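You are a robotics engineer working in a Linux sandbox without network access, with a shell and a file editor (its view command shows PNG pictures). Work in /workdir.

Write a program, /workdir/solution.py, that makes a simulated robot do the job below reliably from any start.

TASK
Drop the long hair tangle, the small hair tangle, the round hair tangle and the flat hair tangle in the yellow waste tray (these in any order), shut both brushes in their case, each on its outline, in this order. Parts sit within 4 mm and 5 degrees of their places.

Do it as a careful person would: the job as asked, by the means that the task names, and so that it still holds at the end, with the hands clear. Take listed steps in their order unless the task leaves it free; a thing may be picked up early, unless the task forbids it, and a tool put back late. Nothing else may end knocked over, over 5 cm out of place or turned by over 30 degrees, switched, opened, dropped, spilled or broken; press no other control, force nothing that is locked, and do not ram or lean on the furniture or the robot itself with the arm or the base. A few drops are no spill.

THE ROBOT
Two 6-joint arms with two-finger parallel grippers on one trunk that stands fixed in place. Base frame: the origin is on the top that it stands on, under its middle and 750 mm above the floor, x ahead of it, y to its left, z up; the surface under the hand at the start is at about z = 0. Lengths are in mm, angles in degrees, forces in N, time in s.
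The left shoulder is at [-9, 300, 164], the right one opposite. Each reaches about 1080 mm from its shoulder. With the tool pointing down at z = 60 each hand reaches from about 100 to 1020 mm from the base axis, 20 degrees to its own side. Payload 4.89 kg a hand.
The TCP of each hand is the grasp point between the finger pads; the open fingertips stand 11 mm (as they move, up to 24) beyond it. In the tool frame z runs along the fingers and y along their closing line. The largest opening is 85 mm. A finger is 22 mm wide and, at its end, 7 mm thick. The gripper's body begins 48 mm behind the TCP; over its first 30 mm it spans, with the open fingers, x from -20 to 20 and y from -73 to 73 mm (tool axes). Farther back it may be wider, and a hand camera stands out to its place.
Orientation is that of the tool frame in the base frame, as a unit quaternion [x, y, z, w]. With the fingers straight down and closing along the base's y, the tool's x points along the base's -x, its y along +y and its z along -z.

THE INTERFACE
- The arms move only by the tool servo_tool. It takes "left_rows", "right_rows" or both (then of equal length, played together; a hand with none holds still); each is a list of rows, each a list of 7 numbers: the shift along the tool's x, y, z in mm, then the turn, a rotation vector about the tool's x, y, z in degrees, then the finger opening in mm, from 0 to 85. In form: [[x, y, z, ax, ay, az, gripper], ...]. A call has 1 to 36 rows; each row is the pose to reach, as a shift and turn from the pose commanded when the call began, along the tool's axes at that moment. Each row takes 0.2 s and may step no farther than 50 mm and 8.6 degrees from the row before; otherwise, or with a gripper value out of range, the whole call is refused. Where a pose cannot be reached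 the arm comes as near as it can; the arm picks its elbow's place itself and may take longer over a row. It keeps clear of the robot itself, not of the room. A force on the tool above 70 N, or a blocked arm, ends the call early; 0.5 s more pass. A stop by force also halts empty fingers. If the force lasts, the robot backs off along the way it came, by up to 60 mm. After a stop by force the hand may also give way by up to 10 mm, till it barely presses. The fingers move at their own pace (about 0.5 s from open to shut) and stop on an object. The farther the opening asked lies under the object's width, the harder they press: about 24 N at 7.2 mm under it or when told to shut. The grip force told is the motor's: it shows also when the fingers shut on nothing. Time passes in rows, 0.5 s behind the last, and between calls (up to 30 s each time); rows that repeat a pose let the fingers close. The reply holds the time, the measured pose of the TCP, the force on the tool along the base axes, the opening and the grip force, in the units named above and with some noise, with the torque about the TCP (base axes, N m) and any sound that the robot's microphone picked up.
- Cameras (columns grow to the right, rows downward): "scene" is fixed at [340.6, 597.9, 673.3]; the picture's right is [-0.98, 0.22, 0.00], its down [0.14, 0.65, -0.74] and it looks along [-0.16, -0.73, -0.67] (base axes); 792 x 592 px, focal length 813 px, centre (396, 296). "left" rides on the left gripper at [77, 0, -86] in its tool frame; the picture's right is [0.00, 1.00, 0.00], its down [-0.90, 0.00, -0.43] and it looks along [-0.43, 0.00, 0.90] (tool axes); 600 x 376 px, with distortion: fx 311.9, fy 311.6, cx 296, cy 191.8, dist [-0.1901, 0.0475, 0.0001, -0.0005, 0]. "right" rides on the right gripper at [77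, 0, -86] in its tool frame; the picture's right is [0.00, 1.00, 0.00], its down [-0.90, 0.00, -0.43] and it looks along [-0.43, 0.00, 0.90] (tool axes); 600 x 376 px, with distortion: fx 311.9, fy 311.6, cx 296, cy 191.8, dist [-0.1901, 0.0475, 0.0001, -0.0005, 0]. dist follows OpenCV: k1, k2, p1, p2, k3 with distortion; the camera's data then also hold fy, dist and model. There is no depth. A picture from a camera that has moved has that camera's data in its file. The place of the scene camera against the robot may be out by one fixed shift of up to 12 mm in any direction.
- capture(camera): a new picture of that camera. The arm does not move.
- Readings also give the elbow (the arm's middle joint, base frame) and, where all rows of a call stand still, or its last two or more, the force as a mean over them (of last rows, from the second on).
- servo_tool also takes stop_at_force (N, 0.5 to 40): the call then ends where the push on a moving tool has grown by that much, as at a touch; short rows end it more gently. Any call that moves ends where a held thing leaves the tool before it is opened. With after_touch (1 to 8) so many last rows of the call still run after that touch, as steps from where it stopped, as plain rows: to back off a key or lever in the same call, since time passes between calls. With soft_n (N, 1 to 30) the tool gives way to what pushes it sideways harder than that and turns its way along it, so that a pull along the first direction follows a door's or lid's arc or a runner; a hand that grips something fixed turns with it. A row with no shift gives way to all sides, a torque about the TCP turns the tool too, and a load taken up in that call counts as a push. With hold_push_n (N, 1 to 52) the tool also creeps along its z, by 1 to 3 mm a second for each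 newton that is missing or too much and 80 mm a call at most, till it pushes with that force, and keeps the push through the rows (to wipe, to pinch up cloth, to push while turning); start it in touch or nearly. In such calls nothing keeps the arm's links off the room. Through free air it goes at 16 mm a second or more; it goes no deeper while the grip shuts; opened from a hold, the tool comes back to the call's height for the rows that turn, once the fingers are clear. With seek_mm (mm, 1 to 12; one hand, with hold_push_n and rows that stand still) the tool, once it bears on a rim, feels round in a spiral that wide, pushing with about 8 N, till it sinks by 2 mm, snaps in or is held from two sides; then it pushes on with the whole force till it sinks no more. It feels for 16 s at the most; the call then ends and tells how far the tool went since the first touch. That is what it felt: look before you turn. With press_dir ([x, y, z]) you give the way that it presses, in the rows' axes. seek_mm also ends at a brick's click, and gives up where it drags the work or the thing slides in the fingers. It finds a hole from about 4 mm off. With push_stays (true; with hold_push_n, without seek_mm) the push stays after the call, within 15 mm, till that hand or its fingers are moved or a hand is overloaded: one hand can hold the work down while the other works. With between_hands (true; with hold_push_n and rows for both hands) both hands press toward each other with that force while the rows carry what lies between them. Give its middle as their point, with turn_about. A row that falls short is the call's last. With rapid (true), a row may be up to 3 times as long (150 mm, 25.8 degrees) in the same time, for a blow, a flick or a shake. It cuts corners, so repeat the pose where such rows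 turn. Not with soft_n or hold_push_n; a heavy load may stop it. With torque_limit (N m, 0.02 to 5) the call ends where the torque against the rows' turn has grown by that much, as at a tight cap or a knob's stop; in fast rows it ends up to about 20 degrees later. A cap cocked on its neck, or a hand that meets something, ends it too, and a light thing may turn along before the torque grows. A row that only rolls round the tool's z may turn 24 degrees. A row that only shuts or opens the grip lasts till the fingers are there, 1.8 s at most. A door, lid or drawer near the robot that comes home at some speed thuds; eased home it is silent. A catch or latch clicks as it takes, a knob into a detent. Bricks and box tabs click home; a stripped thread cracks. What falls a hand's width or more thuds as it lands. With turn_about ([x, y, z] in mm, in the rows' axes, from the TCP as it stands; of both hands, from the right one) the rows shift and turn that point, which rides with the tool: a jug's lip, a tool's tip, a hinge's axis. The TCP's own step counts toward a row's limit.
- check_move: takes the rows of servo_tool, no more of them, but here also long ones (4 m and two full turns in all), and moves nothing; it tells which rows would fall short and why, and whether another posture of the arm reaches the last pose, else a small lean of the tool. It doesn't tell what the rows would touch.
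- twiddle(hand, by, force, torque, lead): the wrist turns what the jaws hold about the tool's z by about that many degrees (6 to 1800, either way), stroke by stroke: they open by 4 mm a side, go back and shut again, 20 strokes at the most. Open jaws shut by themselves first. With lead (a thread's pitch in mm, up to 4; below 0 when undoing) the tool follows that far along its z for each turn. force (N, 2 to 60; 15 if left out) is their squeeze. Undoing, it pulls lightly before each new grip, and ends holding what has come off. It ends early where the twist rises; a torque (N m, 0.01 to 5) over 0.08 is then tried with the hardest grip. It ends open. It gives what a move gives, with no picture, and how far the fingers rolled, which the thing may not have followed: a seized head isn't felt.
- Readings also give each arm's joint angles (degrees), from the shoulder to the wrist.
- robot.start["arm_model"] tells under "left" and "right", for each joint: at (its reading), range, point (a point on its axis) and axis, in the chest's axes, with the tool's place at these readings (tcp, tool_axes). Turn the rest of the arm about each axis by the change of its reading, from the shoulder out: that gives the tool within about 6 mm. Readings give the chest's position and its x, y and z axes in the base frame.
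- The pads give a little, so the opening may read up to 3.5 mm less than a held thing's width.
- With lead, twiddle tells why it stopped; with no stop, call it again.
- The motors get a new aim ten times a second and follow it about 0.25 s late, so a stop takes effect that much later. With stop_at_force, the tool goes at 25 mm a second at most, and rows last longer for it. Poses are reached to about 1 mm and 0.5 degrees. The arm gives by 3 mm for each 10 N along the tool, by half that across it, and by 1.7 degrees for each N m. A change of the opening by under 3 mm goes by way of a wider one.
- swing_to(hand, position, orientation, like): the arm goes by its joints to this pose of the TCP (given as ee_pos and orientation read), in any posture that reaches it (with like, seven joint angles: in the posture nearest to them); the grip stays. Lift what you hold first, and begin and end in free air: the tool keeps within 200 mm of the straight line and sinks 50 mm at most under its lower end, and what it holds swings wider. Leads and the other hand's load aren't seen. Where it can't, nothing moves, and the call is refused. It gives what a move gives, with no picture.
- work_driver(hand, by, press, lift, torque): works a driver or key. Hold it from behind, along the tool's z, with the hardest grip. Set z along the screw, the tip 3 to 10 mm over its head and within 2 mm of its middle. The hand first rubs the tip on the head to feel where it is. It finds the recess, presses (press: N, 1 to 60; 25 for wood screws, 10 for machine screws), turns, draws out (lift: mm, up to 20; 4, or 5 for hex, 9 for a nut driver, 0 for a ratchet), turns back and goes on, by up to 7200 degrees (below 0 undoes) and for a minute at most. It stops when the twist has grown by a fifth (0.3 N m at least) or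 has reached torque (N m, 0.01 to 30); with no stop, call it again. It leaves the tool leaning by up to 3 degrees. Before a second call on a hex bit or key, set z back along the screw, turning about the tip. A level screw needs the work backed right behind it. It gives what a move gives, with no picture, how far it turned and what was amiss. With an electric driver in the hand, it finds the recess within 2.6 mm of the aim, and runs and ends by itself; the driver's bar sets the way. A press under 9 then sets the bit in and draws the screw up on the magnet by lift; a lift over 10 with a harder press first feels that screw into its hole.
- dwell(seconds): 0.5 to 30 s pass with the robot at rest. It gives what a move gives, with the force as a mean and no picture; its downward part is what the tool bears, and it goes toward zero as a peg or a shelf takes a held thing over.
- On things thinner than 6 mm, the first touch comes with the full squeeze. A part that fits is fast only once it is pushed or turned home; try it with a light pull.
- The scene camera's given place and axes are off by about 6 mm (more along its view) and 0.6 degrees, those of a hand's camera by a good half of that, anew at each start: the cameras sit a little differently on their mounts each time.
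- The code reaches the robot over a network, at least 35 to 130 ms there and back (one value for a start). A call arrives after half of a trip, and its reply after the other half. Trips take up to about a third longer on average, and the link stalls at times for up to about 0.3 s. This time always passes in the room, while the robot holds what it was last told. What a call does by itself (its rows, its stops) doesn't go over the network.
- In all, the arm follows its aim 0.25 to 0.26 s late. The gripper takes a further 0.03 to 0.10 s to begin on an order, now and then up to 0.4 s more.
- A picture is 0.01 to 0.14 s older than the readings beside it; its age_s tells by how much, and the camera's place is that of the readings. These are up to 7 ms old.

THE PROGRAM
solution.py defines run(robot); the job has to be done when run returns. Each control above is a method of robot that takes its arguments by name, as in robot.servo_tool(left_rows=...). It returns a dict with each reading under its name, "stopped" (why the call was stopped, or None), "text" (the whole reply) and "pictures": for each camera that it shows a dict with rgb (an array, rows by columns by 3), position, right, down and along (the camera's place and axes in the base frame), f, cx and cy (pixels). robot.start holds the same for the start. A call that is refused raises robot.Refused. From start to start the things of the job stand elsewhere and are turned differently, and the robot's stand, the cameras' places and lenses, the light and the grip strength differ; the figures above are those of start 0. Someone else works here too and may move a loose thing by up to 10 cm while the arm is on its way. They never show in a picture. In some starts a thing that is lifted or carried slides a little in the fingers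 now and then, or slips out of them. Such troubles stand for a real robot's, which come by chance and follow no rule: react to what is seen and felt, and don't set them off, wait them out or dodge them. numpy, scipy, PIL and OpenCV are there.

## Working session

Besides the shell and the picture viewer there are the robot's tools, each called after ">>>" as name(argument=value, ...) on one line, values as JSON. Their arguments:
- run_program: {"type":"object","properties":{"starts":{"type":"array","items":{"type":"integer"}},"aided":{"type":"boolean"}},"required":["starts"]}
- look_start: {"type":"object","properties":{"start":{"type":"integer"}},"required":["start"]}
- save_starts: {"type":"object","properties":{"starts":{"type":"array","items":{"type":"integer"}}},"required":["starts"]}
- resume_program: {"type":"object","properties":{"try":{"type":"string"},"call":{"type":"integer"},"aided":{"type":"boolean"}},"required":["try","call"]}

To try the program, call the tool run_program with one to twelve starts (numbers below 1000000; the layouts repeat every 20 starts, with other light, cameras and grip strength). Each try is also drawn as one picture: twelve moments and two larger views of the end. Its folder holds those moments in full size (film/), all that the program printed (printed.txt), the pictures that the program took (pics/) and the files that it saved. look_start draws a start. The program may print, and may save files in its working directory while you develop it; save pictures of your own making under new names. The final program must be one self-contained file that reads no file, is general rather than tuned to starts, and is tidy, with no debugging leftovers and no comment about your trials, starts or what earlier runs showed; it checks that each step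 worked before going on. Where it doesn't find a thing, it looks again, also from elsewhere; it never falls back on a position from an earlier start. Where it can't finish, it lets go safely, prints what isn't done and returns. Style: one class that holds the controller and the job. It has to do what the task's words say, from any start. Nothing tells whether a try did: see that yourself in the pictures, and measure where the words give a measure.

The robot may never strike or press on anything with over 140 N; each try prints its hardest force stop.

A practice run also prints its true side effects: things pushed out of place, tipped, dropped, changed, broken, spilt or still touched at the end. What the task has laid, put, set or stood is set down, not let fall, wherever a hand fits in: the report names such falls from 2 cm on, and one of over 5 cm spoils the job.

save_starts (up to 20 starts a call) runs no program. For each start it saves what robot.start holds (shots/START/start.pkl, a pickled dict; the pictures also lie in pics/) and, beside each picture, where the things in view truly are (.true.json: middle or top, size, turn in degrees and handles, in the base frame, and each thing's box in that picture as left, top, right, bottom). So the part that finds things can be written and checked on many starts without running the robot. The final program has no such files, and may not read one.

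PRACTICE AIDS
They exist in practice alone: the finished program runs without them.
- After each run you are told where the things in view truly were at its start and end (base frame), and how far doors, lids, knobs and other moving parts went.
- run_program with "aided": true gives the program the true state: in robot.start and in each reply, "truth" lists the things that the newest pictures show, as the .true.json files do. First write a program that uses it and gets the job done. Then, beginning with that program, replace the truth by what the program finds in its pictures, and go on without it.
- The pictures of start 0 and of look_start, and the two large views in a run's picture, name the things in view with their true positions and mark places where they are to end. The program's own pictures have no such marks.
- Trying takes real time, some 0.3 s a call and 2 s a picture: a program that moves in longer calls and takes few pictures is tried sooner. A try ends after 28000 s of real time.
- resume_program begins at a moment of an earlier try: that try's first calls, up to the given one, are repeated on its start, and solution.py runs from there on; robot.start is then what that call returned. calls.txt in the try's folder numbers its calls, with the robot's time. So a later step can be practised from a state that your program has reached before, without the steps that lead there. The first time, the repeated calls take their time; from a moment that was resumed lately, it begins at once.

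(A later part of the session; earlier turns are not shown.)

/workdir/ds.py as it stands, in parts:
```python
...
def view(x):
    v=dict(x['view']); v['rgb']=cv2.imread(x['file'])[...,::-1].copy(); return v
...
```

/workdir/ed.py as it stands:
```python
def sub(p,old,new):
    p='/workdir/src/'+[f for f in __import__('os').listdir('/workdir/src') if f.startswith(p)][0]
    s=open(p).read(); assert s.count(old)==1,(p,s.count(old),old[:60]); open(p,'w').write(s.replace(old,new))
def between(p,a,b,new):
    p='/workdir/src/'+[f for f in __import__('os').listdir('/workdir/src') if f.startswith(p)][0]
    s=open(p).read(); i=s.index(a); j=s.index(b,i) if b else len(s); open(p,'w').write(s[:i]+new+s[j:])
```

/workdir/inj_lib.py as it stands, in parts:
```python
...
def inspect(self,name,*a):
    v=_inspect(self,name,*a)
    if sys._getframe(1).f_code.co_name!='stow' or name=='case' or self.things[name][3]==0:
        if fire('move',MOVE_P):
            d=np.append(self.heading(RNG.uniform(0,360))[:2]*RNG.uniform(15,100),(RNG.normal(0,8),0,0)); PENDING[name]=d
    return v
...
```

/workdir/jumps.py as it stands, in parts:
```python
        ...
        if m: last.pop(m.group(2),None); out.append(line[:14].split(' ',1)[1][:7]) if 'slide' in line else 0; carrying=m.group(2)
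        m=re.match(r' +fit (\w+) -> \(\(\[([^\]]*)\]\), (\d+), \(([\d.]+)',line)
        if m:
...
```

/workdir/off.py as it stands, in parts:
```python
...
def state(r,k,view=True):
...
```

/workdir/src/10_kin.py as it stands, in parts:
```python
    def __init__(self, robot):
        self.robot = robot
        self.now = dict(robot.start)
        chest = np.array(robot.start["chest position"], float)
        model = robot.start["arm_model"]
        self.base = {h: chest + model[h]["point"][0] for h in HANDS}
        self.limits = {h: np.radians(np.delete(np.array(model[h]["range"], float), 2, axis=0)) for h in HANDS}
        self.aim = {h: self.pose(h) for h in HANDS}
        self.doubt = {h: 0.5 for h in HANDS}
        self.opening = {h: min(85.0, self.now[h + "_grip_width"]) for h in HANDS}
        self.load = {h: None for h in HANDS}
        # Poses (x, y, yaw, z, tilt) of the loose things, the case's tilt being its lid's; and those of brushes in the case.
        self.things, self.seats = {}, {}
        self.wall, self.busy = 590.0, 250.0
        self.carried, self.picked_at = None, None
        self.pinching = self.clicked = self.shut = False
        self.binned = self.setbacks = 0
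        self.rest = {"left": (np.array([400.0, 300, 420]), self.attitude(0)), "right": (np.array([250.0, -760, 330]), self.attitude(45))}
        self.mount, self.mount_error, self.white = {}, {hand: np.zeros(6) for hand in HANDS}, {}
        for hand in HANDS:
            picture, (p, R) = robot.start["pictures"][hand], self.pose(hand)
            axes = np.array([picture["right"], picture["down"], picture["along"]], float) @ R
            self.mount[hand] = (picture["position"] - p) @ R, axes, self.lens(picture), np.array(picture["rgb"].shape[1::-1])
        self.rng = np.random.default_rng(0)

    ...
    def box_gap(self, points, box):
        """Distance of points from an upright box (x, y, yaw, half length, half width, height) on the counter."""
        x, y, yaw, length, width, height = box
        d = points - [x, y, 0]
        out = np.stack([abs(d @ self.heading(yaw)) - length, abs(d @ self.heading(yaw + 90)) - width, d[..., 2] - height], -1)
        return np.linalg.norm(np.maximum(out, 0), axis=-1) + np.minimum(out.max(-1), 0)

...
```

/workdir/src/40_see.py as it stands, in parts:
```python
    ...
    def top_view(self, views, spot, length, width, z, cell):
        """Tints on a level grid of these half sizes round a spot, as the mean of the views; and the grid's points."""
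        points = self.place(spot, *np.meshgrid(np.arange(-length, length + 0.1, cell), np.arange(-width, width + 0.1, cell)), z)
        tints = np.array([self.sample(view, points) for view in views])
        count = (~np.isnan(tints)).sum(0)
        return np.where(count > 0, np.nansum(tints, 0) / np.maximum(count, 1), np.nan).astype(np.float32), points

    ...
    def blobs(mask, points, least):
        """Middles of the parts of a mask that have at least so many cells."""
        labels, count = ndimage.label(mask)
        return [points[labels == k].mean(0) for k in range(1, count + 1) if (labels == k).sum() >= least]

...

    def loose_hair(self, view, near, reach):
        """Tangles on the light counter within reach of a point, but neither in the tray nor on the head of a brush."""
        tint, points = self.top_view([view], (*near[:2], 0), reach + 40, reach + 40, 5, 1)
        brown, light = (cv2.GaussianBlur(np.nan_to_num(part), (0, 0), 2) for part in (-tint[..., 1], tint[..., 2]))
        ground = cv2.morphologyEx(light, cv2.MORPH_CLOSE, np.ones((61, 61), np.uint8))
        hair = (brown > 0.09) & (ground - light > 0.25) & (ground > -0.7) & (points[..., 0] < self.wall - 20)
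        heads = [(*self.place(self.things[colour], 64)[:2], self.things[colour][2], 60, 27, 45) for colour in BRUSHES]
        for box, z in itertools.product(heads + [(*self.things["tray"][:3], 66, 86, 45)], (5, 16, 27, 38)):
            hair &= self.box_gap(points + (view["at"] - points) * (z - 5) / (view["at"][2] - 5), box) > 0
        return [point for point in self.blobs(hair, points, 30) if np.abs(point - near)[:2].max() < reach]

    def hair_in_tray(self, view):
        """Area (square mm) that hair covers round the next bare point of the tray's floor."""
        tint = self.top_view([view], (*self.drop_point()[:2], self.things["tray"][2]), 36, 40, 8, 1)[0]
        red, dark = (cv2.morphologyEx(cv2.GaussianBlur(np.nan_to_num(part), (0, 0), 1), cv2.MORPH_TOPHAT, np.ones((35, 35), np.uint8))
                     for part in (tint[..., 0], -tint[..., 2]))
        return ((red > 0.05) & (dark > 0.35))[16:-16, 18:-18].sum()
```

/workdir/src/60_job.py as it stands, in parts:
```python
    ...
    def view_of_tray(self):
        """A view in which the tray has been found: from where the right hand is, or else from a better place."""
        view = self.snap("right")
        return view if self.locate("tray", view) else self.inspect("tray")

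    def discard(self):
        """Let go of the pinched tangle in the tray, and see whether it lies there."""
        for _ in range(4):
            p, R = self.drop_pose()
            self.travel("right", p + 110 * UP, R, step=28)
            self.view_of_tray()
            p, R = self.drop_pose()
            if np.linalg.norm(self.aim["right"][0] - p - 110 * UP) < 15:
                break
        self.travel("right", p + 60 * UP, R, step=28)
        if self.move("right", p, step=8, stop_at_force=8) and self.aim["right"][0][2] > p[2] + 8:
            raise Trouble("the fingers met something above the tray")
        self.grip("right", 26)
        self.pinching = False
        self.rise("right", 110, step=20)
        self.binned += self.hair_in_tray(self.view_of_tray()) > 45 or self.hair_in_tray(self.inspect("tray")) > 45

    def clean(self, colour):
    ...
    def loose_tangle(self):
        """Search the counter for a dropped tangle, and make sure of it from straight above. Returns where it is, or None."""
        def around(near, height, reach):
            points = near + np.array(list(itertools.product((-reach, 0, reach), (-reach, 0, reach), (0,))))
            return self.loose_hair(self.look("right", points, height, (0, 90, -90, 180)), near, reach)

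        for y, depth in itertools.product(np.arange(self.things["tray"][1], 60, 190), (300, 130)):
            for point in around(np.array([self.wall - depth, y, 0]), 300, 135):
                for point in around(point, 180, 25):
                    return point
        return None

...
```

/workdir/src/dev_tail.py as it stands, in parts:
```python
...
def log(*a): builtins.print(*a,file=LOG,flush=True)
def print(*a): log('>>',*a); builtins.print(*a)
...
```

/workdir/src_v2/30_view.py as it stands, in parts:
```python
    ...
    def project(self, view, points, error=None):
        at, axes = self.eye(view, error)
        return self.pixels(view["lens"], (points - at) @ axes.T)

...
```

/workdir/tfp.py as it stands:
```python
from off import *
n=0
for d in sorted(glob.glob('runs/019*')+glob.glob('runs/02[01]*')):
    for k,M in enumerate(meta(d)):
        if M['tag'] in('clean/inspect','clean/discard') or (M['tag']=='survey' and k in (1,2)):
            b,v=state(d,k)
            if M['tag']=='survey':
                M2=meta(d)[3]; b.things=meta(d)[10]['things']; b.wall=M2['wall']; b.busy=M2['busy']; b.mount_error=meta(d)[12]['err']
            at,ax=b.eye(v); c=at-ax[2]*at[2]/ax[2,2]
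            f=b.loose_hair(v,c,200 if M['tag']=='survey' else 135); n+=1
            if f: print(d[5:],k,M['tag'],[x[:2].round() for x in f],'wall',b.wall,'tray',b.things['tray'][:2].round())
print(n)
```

```bash
cd /workdir && cat > lg.sh <<'EOF'
# usage: sh lg.sh run 'from-regex' 'to-regex' [grep -v regex]
sed 's/np.float64//g; s/array//g; s/np.int64//g; s/(\(-\?[0-9]*\.[0-9][0-9]\?\)[0-9]*)/\1/g; s/  */ /g; s/the force on the tool changed by as much.*as the tool got/TOUCH/' runs/$1*/log.txt | grep -v '^ *\[' | sed -n "/$2/,/$3/p" | grep -Ev "${4:-zzzz}" | cut -c1-190
EOF
sh lg.sh 022_start60000 'gather' 'stow mint' 'pic|fit|search|-> \[\]'|head -50; echo; sh lg.sh 022_start60009 'gather' 'stow mint' 'pic|fit|search|-> \[\]|play' | head -60; echo;  sh lg.sh 022_start60014 'gather' 'stow mint' 'pic|fit|search|-> \[\]|play' | head -50
```

```text
369 gather
 loose_hair [ 294. -213.66 0. ] -> [([ 351.67, -166.13, 5. ])]
 loose_hair [ 351.67 -166.13 5. ] -> [([ 349.59, -167.44, 5. ])]
387 pinch [ 349.59 -167.44 24.3 ] [[-0.17 0.98 0. ]
 play gather/pinch/move right None off [ 0.51 0.14 -0.5 ] w 50.0 
 play gather/pinch/move right None off [ 0.41 0.74 -0.4 ] w 50.0 
 grip right -> 1.3
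399 discard
 play gather/discard/discard/move right None off [ 0.09 -0.12 1.1 ] w 1.3 
 grip right -> 26.6
 hair_in_tray -> 740
412 stow mint

325 gather
 loose_hair [ 334. -519.25 0. ] -> [([ 226.85, -624.3 , 5. ]), ([ 393.33, -558.67, 5. ])]
 loose_hair [ 393.33 -558.67 5. ] -> [([ 399.62, -552.33, 5. ])]
338 pinch [ 405.25 -554.38 24.3 ] [[ 0.94 -0.34 0. ]
 grip right -> 0.0
347 discard
 grip right -> 26.2
 hair_in_tray -> 0
358 inspect tray
 hair_in_tray -> 0
 loose_hair [ 504. -520.63 0. ] -> [([ 392.75, -562.47, 5. ])]
 loose_hair [ 392.75 -562.47 5. ] -> [([ 402.96, -549.33, 5. ])]
380 pinch [ 408.6 -551.38 24.3 ] [[ 0.94 -0.34 0. ]
 grip right -> 0.1
 grip right -> 26.1
 grip right -> 0.2
>> INJ hair dropped at [ 367. -544. 99.]
 ! gather injected: held thing left {'left': (0.0, [397.7, 299.4, 417.9]), 'right': (0.2, [366.7, -543.3, 99.8])}
>> Setback: injected: held thing left.
394 back_off
396 survey
417 gather
417 discard
 grip right -> 26.1
 hair_in_tray -> 0
436 inspect tray
 hair_in_tray -> 0
 loose_hair [ 504. -520.72 0. ] -> [([ 392.36, -562.82, 5. ])]
 loose_hair [ 392.36 -562.82 5. ] -> [([ 402.4 , -550.25, 5. ])]
451 pinch [ 408.04 -552.3 24.3 ] [[-0.94 0.34 0. ]
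 grip right -> 0.1
 grip right -> 26.0
 grip right -> 0.1
>> INJ hair dropped at [ 376. -554. 99.]
465 discard
 grip right -> 25.7
 hair_in_tray -> 0
477 inspect tray
 hair_in_tray -> 0
 loose_hair [ 504. -520.68 0. ] -> [([ 392.5 , -561.63, 5. ])]
 loose_hair [ 392.5 -561.63 5. ] -> [([ 402.32, -549.15, 5. ])]
493 pinch [ 407.96 -551.2 24.3 ] [[ 0.94 -0.34 0. ]
 grip right -> 0.0
503 discard
 grip right -> 25.9
 hair_in_tray -> 0
514 inspect tray
 hair_in_tray -> 0
 loose_hair [ 504. -520.2 0. ] -> [([ 391.93, -561.09, 5. ])]
 loose_hair [ 391.93 -561.09 5. ] -> [([ 401.52, -548.44, 5. ])]
535 pinch [ 407.16 -550.5 24.3 ] [[-0.94 0.34 0. ]
 grip right -> 0.0
544 discard
 grip right -> 26.0
 hair_in_tray -> 0
556 inspect tray
 hair_in_tray -> 0
 loose_hair [ 504. -520.07 0. ] -> [([ 391.53, -560.23, 5. ])]
 loose_hair [ 391.53 -560.23 5. ] -> [([ 401.32, -548.18, 5. ])]
571 pinch [ 406.96 -550.23 24.3 ] [[-0.94 0.34 0. ]

357 gather
 loose_hair [ 346. -712.82 0. ] -> [([ 439.27, -589.17, 5. ])]
 loose_hair [ 439.27 -589.17 5. ] -> [([ 441. , -588.69, 5. ])]
370 pinch [ 439.95 -594.6 24.3 ] [[-0.17 -0.98 0. ]
 grip right -> 2.0
381 discard
 grip right -> 26.2
 hair_in_tray -> 1121
 loose_hair [ 346. -710.71 0. ] -> [([ 367.98, -716.73, 5. ])]
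 loose_hair [ 516. -520.71 0. ] -> [([ 481.75, -502.33, 5. ])]
 loose_hair [ 481.75 -502.33 5. ] -> [([ 481.63, -502.58, 5. ])]
419 pinch [ 480.59 -508.49 24.3 ] [[-0.17 -0.98 0. ]
 grip right -> 0.2
430 discard
 grip right -> 26.0
 hair_in_tray -> 2
442 inspect tray
 hair_in_tray -> 0
 loose_hair [ 516. -713.05 0. ] -> [([ 542.7 , -670.17, 5. ])]
 loose_hair [ 346. -523.05 0. ] -> [([ 451.81, -640.97, 5. ])]
 loose_hair [346. 46.95 0. ] -> [([222.18, 71.99, 5. ])]
 loose_hair [222.18 71.99 5. ] -> [([224.47, 71.54, 5. ])]
494 pinch [224.47 71.54 24.3 ] [[ 0.77 -0.64 0. ]
 grip right -> 15.3
 grip right -> 50.3
 ! pinch the fingers shut on something thicker than hair {'left': (85.3, [399.2, 299.7, 420.6]), 'right': (50.3, [224.1, 71.2, 24.4])}
 ! gather the fingers shut on something thicker than hair {'left': (85.3, [399.2, 299.7, 420.6]), 'right': (50.3, [224.1, 71.2, 24.4])}
>> Setback: the fingers shut on something thicker than hair.
502 back_off
504 survey
524 gather
 loose_hair [338. 46.95 0. ] -> [([223.06, 73.54, 5. ])]
 loose_hair [223.06 73.54 5. ] -> [([224.96, 71.74, 5. ])]
570 pinch [224.96 71.74 24.3 ] [[ 0.77 -0.64 0. ]
 grip right -> 14.5
 grip right -> 49.9
 ! pinch the fingers shut on something thicker than hair {'left': (85.3, [398.5, 299.7, 420.0]), 'right': (49.9, [225.5, 71.7, 24.4])}
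 ! gather the fingers shut on something thicker than hair {'left': (85.3, [398.5, 299.7, 420.0]), 'right': (49.9, [225.5, 71.7, 24.4])}
>> Setback: the fingers shut on something thicker than hair.
577 back_off
579 survey
599 gather
 loose_hair [338. 46.95 0. ] -> [([223.51, 74.02, 5. ])]
 loose_hair [223.51 74.02 5. ] -> [([225.66, 72.69, 5. ])]
646 pinch [225.66 72.69 24.3 ] [[ 0.77 -0.64 0. ]
 grip right -> 15.1
 grip right -> 49.8
 ! pinch the fingers shut on something thicker than hair {'left': (85.3, [399.4, 298.9, 421.5]), 'right': (49.8, [226.2, 72.5, 24.3])}
 ! gather the fingers shut on something thicker than hair {'left': (85.3, [399.4, 298.9, 421.5]), 'right': (49.8, [226.2, 72.5, 24.3])}
>> Setback: the fingers shut on something thicker than hair.
```

```bash
cd /workdir && cat > t.py <<'EOF'
from off import *
from scipy import ndimage
import re
tiles=[]
for d in sorted(glob.glob('runs/022*')):
    L=open(d+'/log.txt').read().replace('array',''); seen=[]
    for k,near,res in re.findall(r'pic (\d+) right \S+\n *loose_hair \[([^\]]*)\] -> \[(.+)\]',L):
        for p in re.findall(r'\(\[([^\]]*)\]\)',res):
            p=np.array(p.split(','),float)
            if sum(np.linalg.norm(p-q)<20 for q in seen)>=2: continue
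            seen.append(p); b,v=state(d,int(k))
            t,pts=b.top_view([v],(*p[:2],0),60,60,5,1)
            t=cv2.GaussianBlur(np.nan_to_num(t),(0,0),2); g=cv2.morphologyEx(t[...,2],cv2.MORPH_CLOSE,np.ones((61,61),np.uint8))
            w=t[48:73,48:73]; dk=(g-t[...,2])[48:73,48:73]; i=np.unravel_index(np.minimum(w[...,0]*1.5,-w[...,1]).argmax(),dk.shape)
            print(len(tiles),d[9:],k,p[:2].round(),'tint',w[i],'dark',round(float(dk[i]),2),'ground',round(float(g[60,60]),2))
            uv=b.project(v,pts).astype(np.float32); im=cv2.remap(np.ascontiguousarray(v['rgb'][...,::-1]),uv[...,0],uv[...,1],cv2.INTER_LINEAR)
            im=cv2.resize((255*(im/255.)**0.7).astype(np.uint8),(200,200)); cv2.putText(im,str(len(tiles)),(4,16),0,0.6,(0,0,255),2); tiles.append(im)
while len(tiles)%7: tiles.append(tiles[0]*0)
cv2.imwrite('v/a.png',np.vstack([np.hstack(tiles[i:i+7]) for i in range(0,len(tiles),7)]))
EOF
python t.py
```

```text
0 start60000 39 [ 352. -166.] tint [ 0.32 -0.42 -2.  ] dark 1.92 ground -0.08
1 start60000 40 [ 350. -167.] tint [ 0.33 -0.45 -1.88] dark 1.84 ground -0.04
2 start60002 31 [ 381. -425.] tint [ 0.19 -0.66 -0.68] dark 0.25 ground -0.42
3 start60002 32 [ 381. -431.] tint [ 0.19 -0.62 -0.5 ] dark 0.15 ground -0.33
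4 start60002 40 [ 447. -325.] tint [ 0.22 -0.26 -1.59] dark 1.57 ground -0.01
5 start60002 41 [ 447. -326.] tint [ 0.26 -0.24 -1.93] dark 1.43 ground -0.41
6 start60002 46 [ 427. -372.] tint [ 0.17 -0.15 -1.52] dark 1.38 ground -0.15
7 start60002 47 [ 427. -372.] tint [ 0.21 -0.21 -1.72] dark 1.51 ground -0.21
8 start60009 31 [ 227. -624.] tint [ 0.04 -0.07 -2.7 ] dark 2.25 ground -0.45
9 start60009 31 [ 393. -559.] tint [ 0.18 -0.57 -0.37] dark 0.07 ground -0.29
10 start60009 33 [ 400. -552.] tint [ 0.17 -0.6  -0.5 ] dark 0.21 ground -0.28
11 start60014 37 [ 439. -589.] tint [ 0.33 -0.47 -1.77] dark 1.58 ground -0.05
12 start60014 38 [ 441. -589.] tint [ 0.31 -0.47 -1.86] dark 1.81 ground -0.02
13 start60014 41 [ 368. -717.] tint [ 0.27 -1.04 -1.63] dark 1.48 ground -0.02
14 start60014 45 [ 482. -502.] tint [ 0.2  -0.22 -1.4 ] dark 1.23 ground 0.02
15 start60014 46 [ 482. -503.] tint [ 0.22 -0.26 -1.58] dark 1.33 ground -0.05
16 start60014 51 [ 543. -670.] tint [ 0.19 -0.74 -0.35] dark 0.17 ground -0.17
17 start60014 53 [ 452. -641.] tint [ 0.17 -0.65 -0.67] dark 0.21 ground -0.42
18 start60014 60 [222.  72.] tint [-0.01  0.01 -0.32] dark 0.24 ground 0.09
19 start60014 61 [224.  72.] tint [-0.    0.   -0.58] dark 0.17 ground -0.3
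20 start60014 118 [ 544. -672.] tint [ 0.2  -0.76 -0.38] dark 0.17 ground -0.2
21 start60014 120 [ 445. -643.] tint [ 0.17 -0.64 -0.68] dark 0.13 ground -0.53
```

View /workdir/v/a.png

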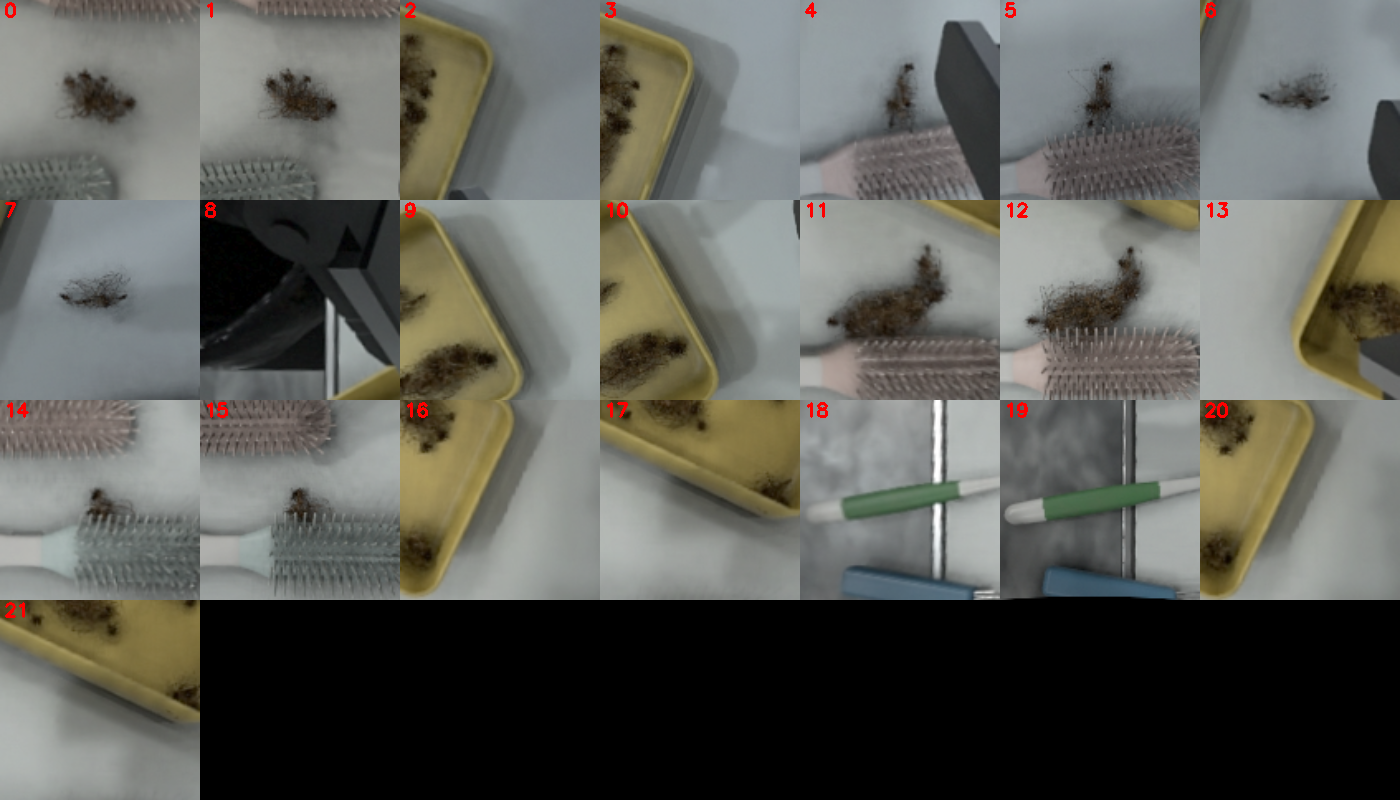

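```bash
cd /workdir && python - <<'EOF'
from ed import *
between('40','    def loose_hair','    def hair_in_tray','''    def loose_hair(self, view, near, reach):
        """Tangles that lie outside the tray within reach of a point: they are brown, and much darker than what is around them."""
        tint, points = self.top_view([view], (*near[:2], 0), reach + 40, reach + 40, 5, 1)
        red, blue, light = cv2.split(cv2.GaussianBlur(np.nan_to_num(tint), (0, 0), 2))
        dark = cv2.morphologyEx(light, cv2.MORPH_BLACKHAT, np.ones((61, 61), np.uint8))
        hair = (red > 0.1) & (blue < -0.09) & (blue > -2.2 * red) & (dark > 0.7) & (points[..., 0] < self.wall - 10)
        for z in (0, 15, 30):
            hair &= self.box_gap(points + (view["at"] - points) * z / view["at"][2], (*self.things["tray"][:3], 61, 81, 45)) > 0
        return [point for point in self.blobs(hair, points, 20) if np.abs(point - near)[:2].max() < reach]

''')
sub('60','''                for point in around(point, 180, 25):
                    return point
''','''                if sum(np.linalg.norm((point - spot)[:2]) < 12 for spot in self.plucked_at) < 3:
                    for point in around(point, 180, 25):
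                        self.plucked_at.append(point)
                        return point
''')
sub('10','self.binned = self.setbacks = 0','self.binned = self.setbacks = 0\n        self.plucked_at = []')
sub('60','''        self.binned += self.hair_in_tray(self.view_of_tray()) > 45 or self.hair_in_tray(self.inspect("tray")) > 45
''','''        if self.hair_in_tray(self.view_of_tray()) > 45 or self.hair_in_tray(self.inspect("tray")) > 45:
            self.binned += 1
''')
EOF
python tfp.py 2>&1 | sed 's/array//g' | cut -c1-200 | awk 'NR<=25; END{print NR}'
cat > t.py <<'EOF'
from off import *
import re
for d in sorted(glob.glob('runs/022*')):
    L=open(d+'/log.txt').read().replace('array',''); out=[]
    for k,near,res in re.findall(r'pic (\d+) right \S+\n *loose_hair \[([^\]]*)\] -> \[(.*)\]',L)[:22]:
        b,v=state(d,int(k)); near=np.array(near.split(),float)
        f=b.loose_hair(v,near,135 if near[2]==0 else 25)
        if f: out.append((k,[tuple(int(a) for a in x[:2].round()) for x in f]))
    print(d,out)
EOF
python t.py; grep -B8 -A3 'fell short' runs/022_start60000/log.txt | cut -c1-220 | head -30
```

```text
019_start21 1 survey [([ 391., -547.]), ([ 353., -526.])] wall 634.0 tray [ 476. -700.]
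019_start21 2 survey [([ 515., -389.]), ([ 472., -396.]), ([ 500., -377.])] wall 634.0 tray [ 476. -700.]
019_start21 11 clean/inspect [([ 517., -384.]), ([ 472., -389.]), ([ 539., -391.]), ([ 484., -391.])] wall 634.0 tray [ 476. -700.]
019_start21 15 clean/inspect [([ 476., -390.])] wall 634.0 tray [ 473. -688.]
019_start21 17 clean/discard [([ 365., -549.]), ([ 376., -532.]), ([ 365., -510.])] wall 634.0 tray [ 473. -688.]
019_start21 18 clean/discard [([ 382., -528.])] wall 634.0 tray [ 473. -688.]
019_start21 20 clean/inspect [([ 399., -553.]), ([ 359., -531.])] wall 634.0 tray [ 473. -688.]
019_start21 24 clean/inspect [([ 361., -531.])] wall 634.0 tray [ 472. -687.]
019_start22 2 survey [([ 492., -290.]), ([ 449., -281.]), ([ 249., -115.]), ([ 213., -112.])] wall 586.0 tray [ 284. -424.]
019_start22 11 clean/inspect [([ 265., -125.]), ([ 222., -125.])] wall 586.0 tray [ 284. -424.]
019_start22 15 clean/inspect [([ 222., -123.])] wall 586.0 tray [ 288. -428.]
019_start22 20 clean/inspect [([ 496., -293.]), ([ 450., -283.])] wall 586.0 tray [ 287. -427.]
019_start22 24 clean/inspect [([ 451., -283.])] wall 586.0 tray [ 288. -428.]
019_start22 26 clean/discard [([ 205., -358.])] wall 586.0 tray [ 288. -428.]
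019_start23 2 survey [([ 474., -310.]), ([ 434., -301.]), ([ 439., -210.]), ([ 397., -211.])] wall 642.0 tray [ 412. -468.]
019_start23 11 clean/inspect [([ 450., -311.]), ([ 444., -213.]), ([ 400., -217.])] wall 642.0 tray [ 412. -468.]
019_start23 13 clean/discard [([ 480., -528.])] wall 642.0 tray [ 412. -468.]
019_start23 15 clean/inspect [([ 420., -311.]), ([ 401., -217.])] wall 642.0 tray [ 408. -472.]
019_start23 19 clean/inspect [([ 475., -338.]), ([ 485., -319.]), ([ 441., -309.])] wall 642.0 tray [ 408. -472.]
019_start23 20 clean/inspect [([ 480., -312.]), ([ 436., -302.])] wall 642.0 tray [ 408. -472.]
019_start23 24 clean/inspect [([ 436., -300.]), ([ 400., -306.])] wall 642.0 tray [ 408. -472.]
020_start1004 1 survey [([ 334., -541.]), ([ 291., -536.])] wall 590.0 tray [ 360. -744.]
020_start1004 2 survey [([ 338., -409.]), ([ 299., -400.])] wall 590.0 tray [ 360. -744.]
020_start1004 11 clean/inspect [([ 346., -409.]), ([ 305., -400.])] wall 590.0 tray [ 360. -744.]
020_start1004 13 clean/inspect [([ 436., -356.]), ([ 475., -333.]), ([ 459., -318.])] wall 590.0 tray [ 360. -744.]
165
runs/022_start60000 [('39', [(352, -166), (334, -176)]), ('40', [(350, -167)])]
runs/022_start60002 [('40', [(447, -325)]), ('41', [(447, -326)]), ('46', [(429, -372)]), ('47', [(428, -372)])]
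runs/022_start60009 []
runs/022_start60014 [('37', [(436, -583)]), ('38', [(438, -584)]), ('45', [(482, -499)]), ('46', [(482, -500)])]
     unmoved mint -> True
    play clean/pluck/hold_down left None off [ 0.16  0.4  -5.21] w 0.0 
198 pinch [ 290.83 -107.53   52.  ] [[ 1.   -0.09  0.  ]
 [-0.09 -1.    0.  ]
 [ 0.    0.   -1.  ]] 150.0
    play clean/pluck/pinch/move right None off [-0.83 -0.67 -0.1 ] w 49.9 
    play clean/pluck/pinch/move right None off [ 0.27  0.53 -0.2 ] w 49.9 
     grip right -> 0.3
    play clean/discard/travel/travel right fell short off [-8.74 16.36  0.39] w 0.0 
>> Setback: the right hand was stopped on its way: fell short.
220 back_off
220 survey
    pic 22 left survey
```

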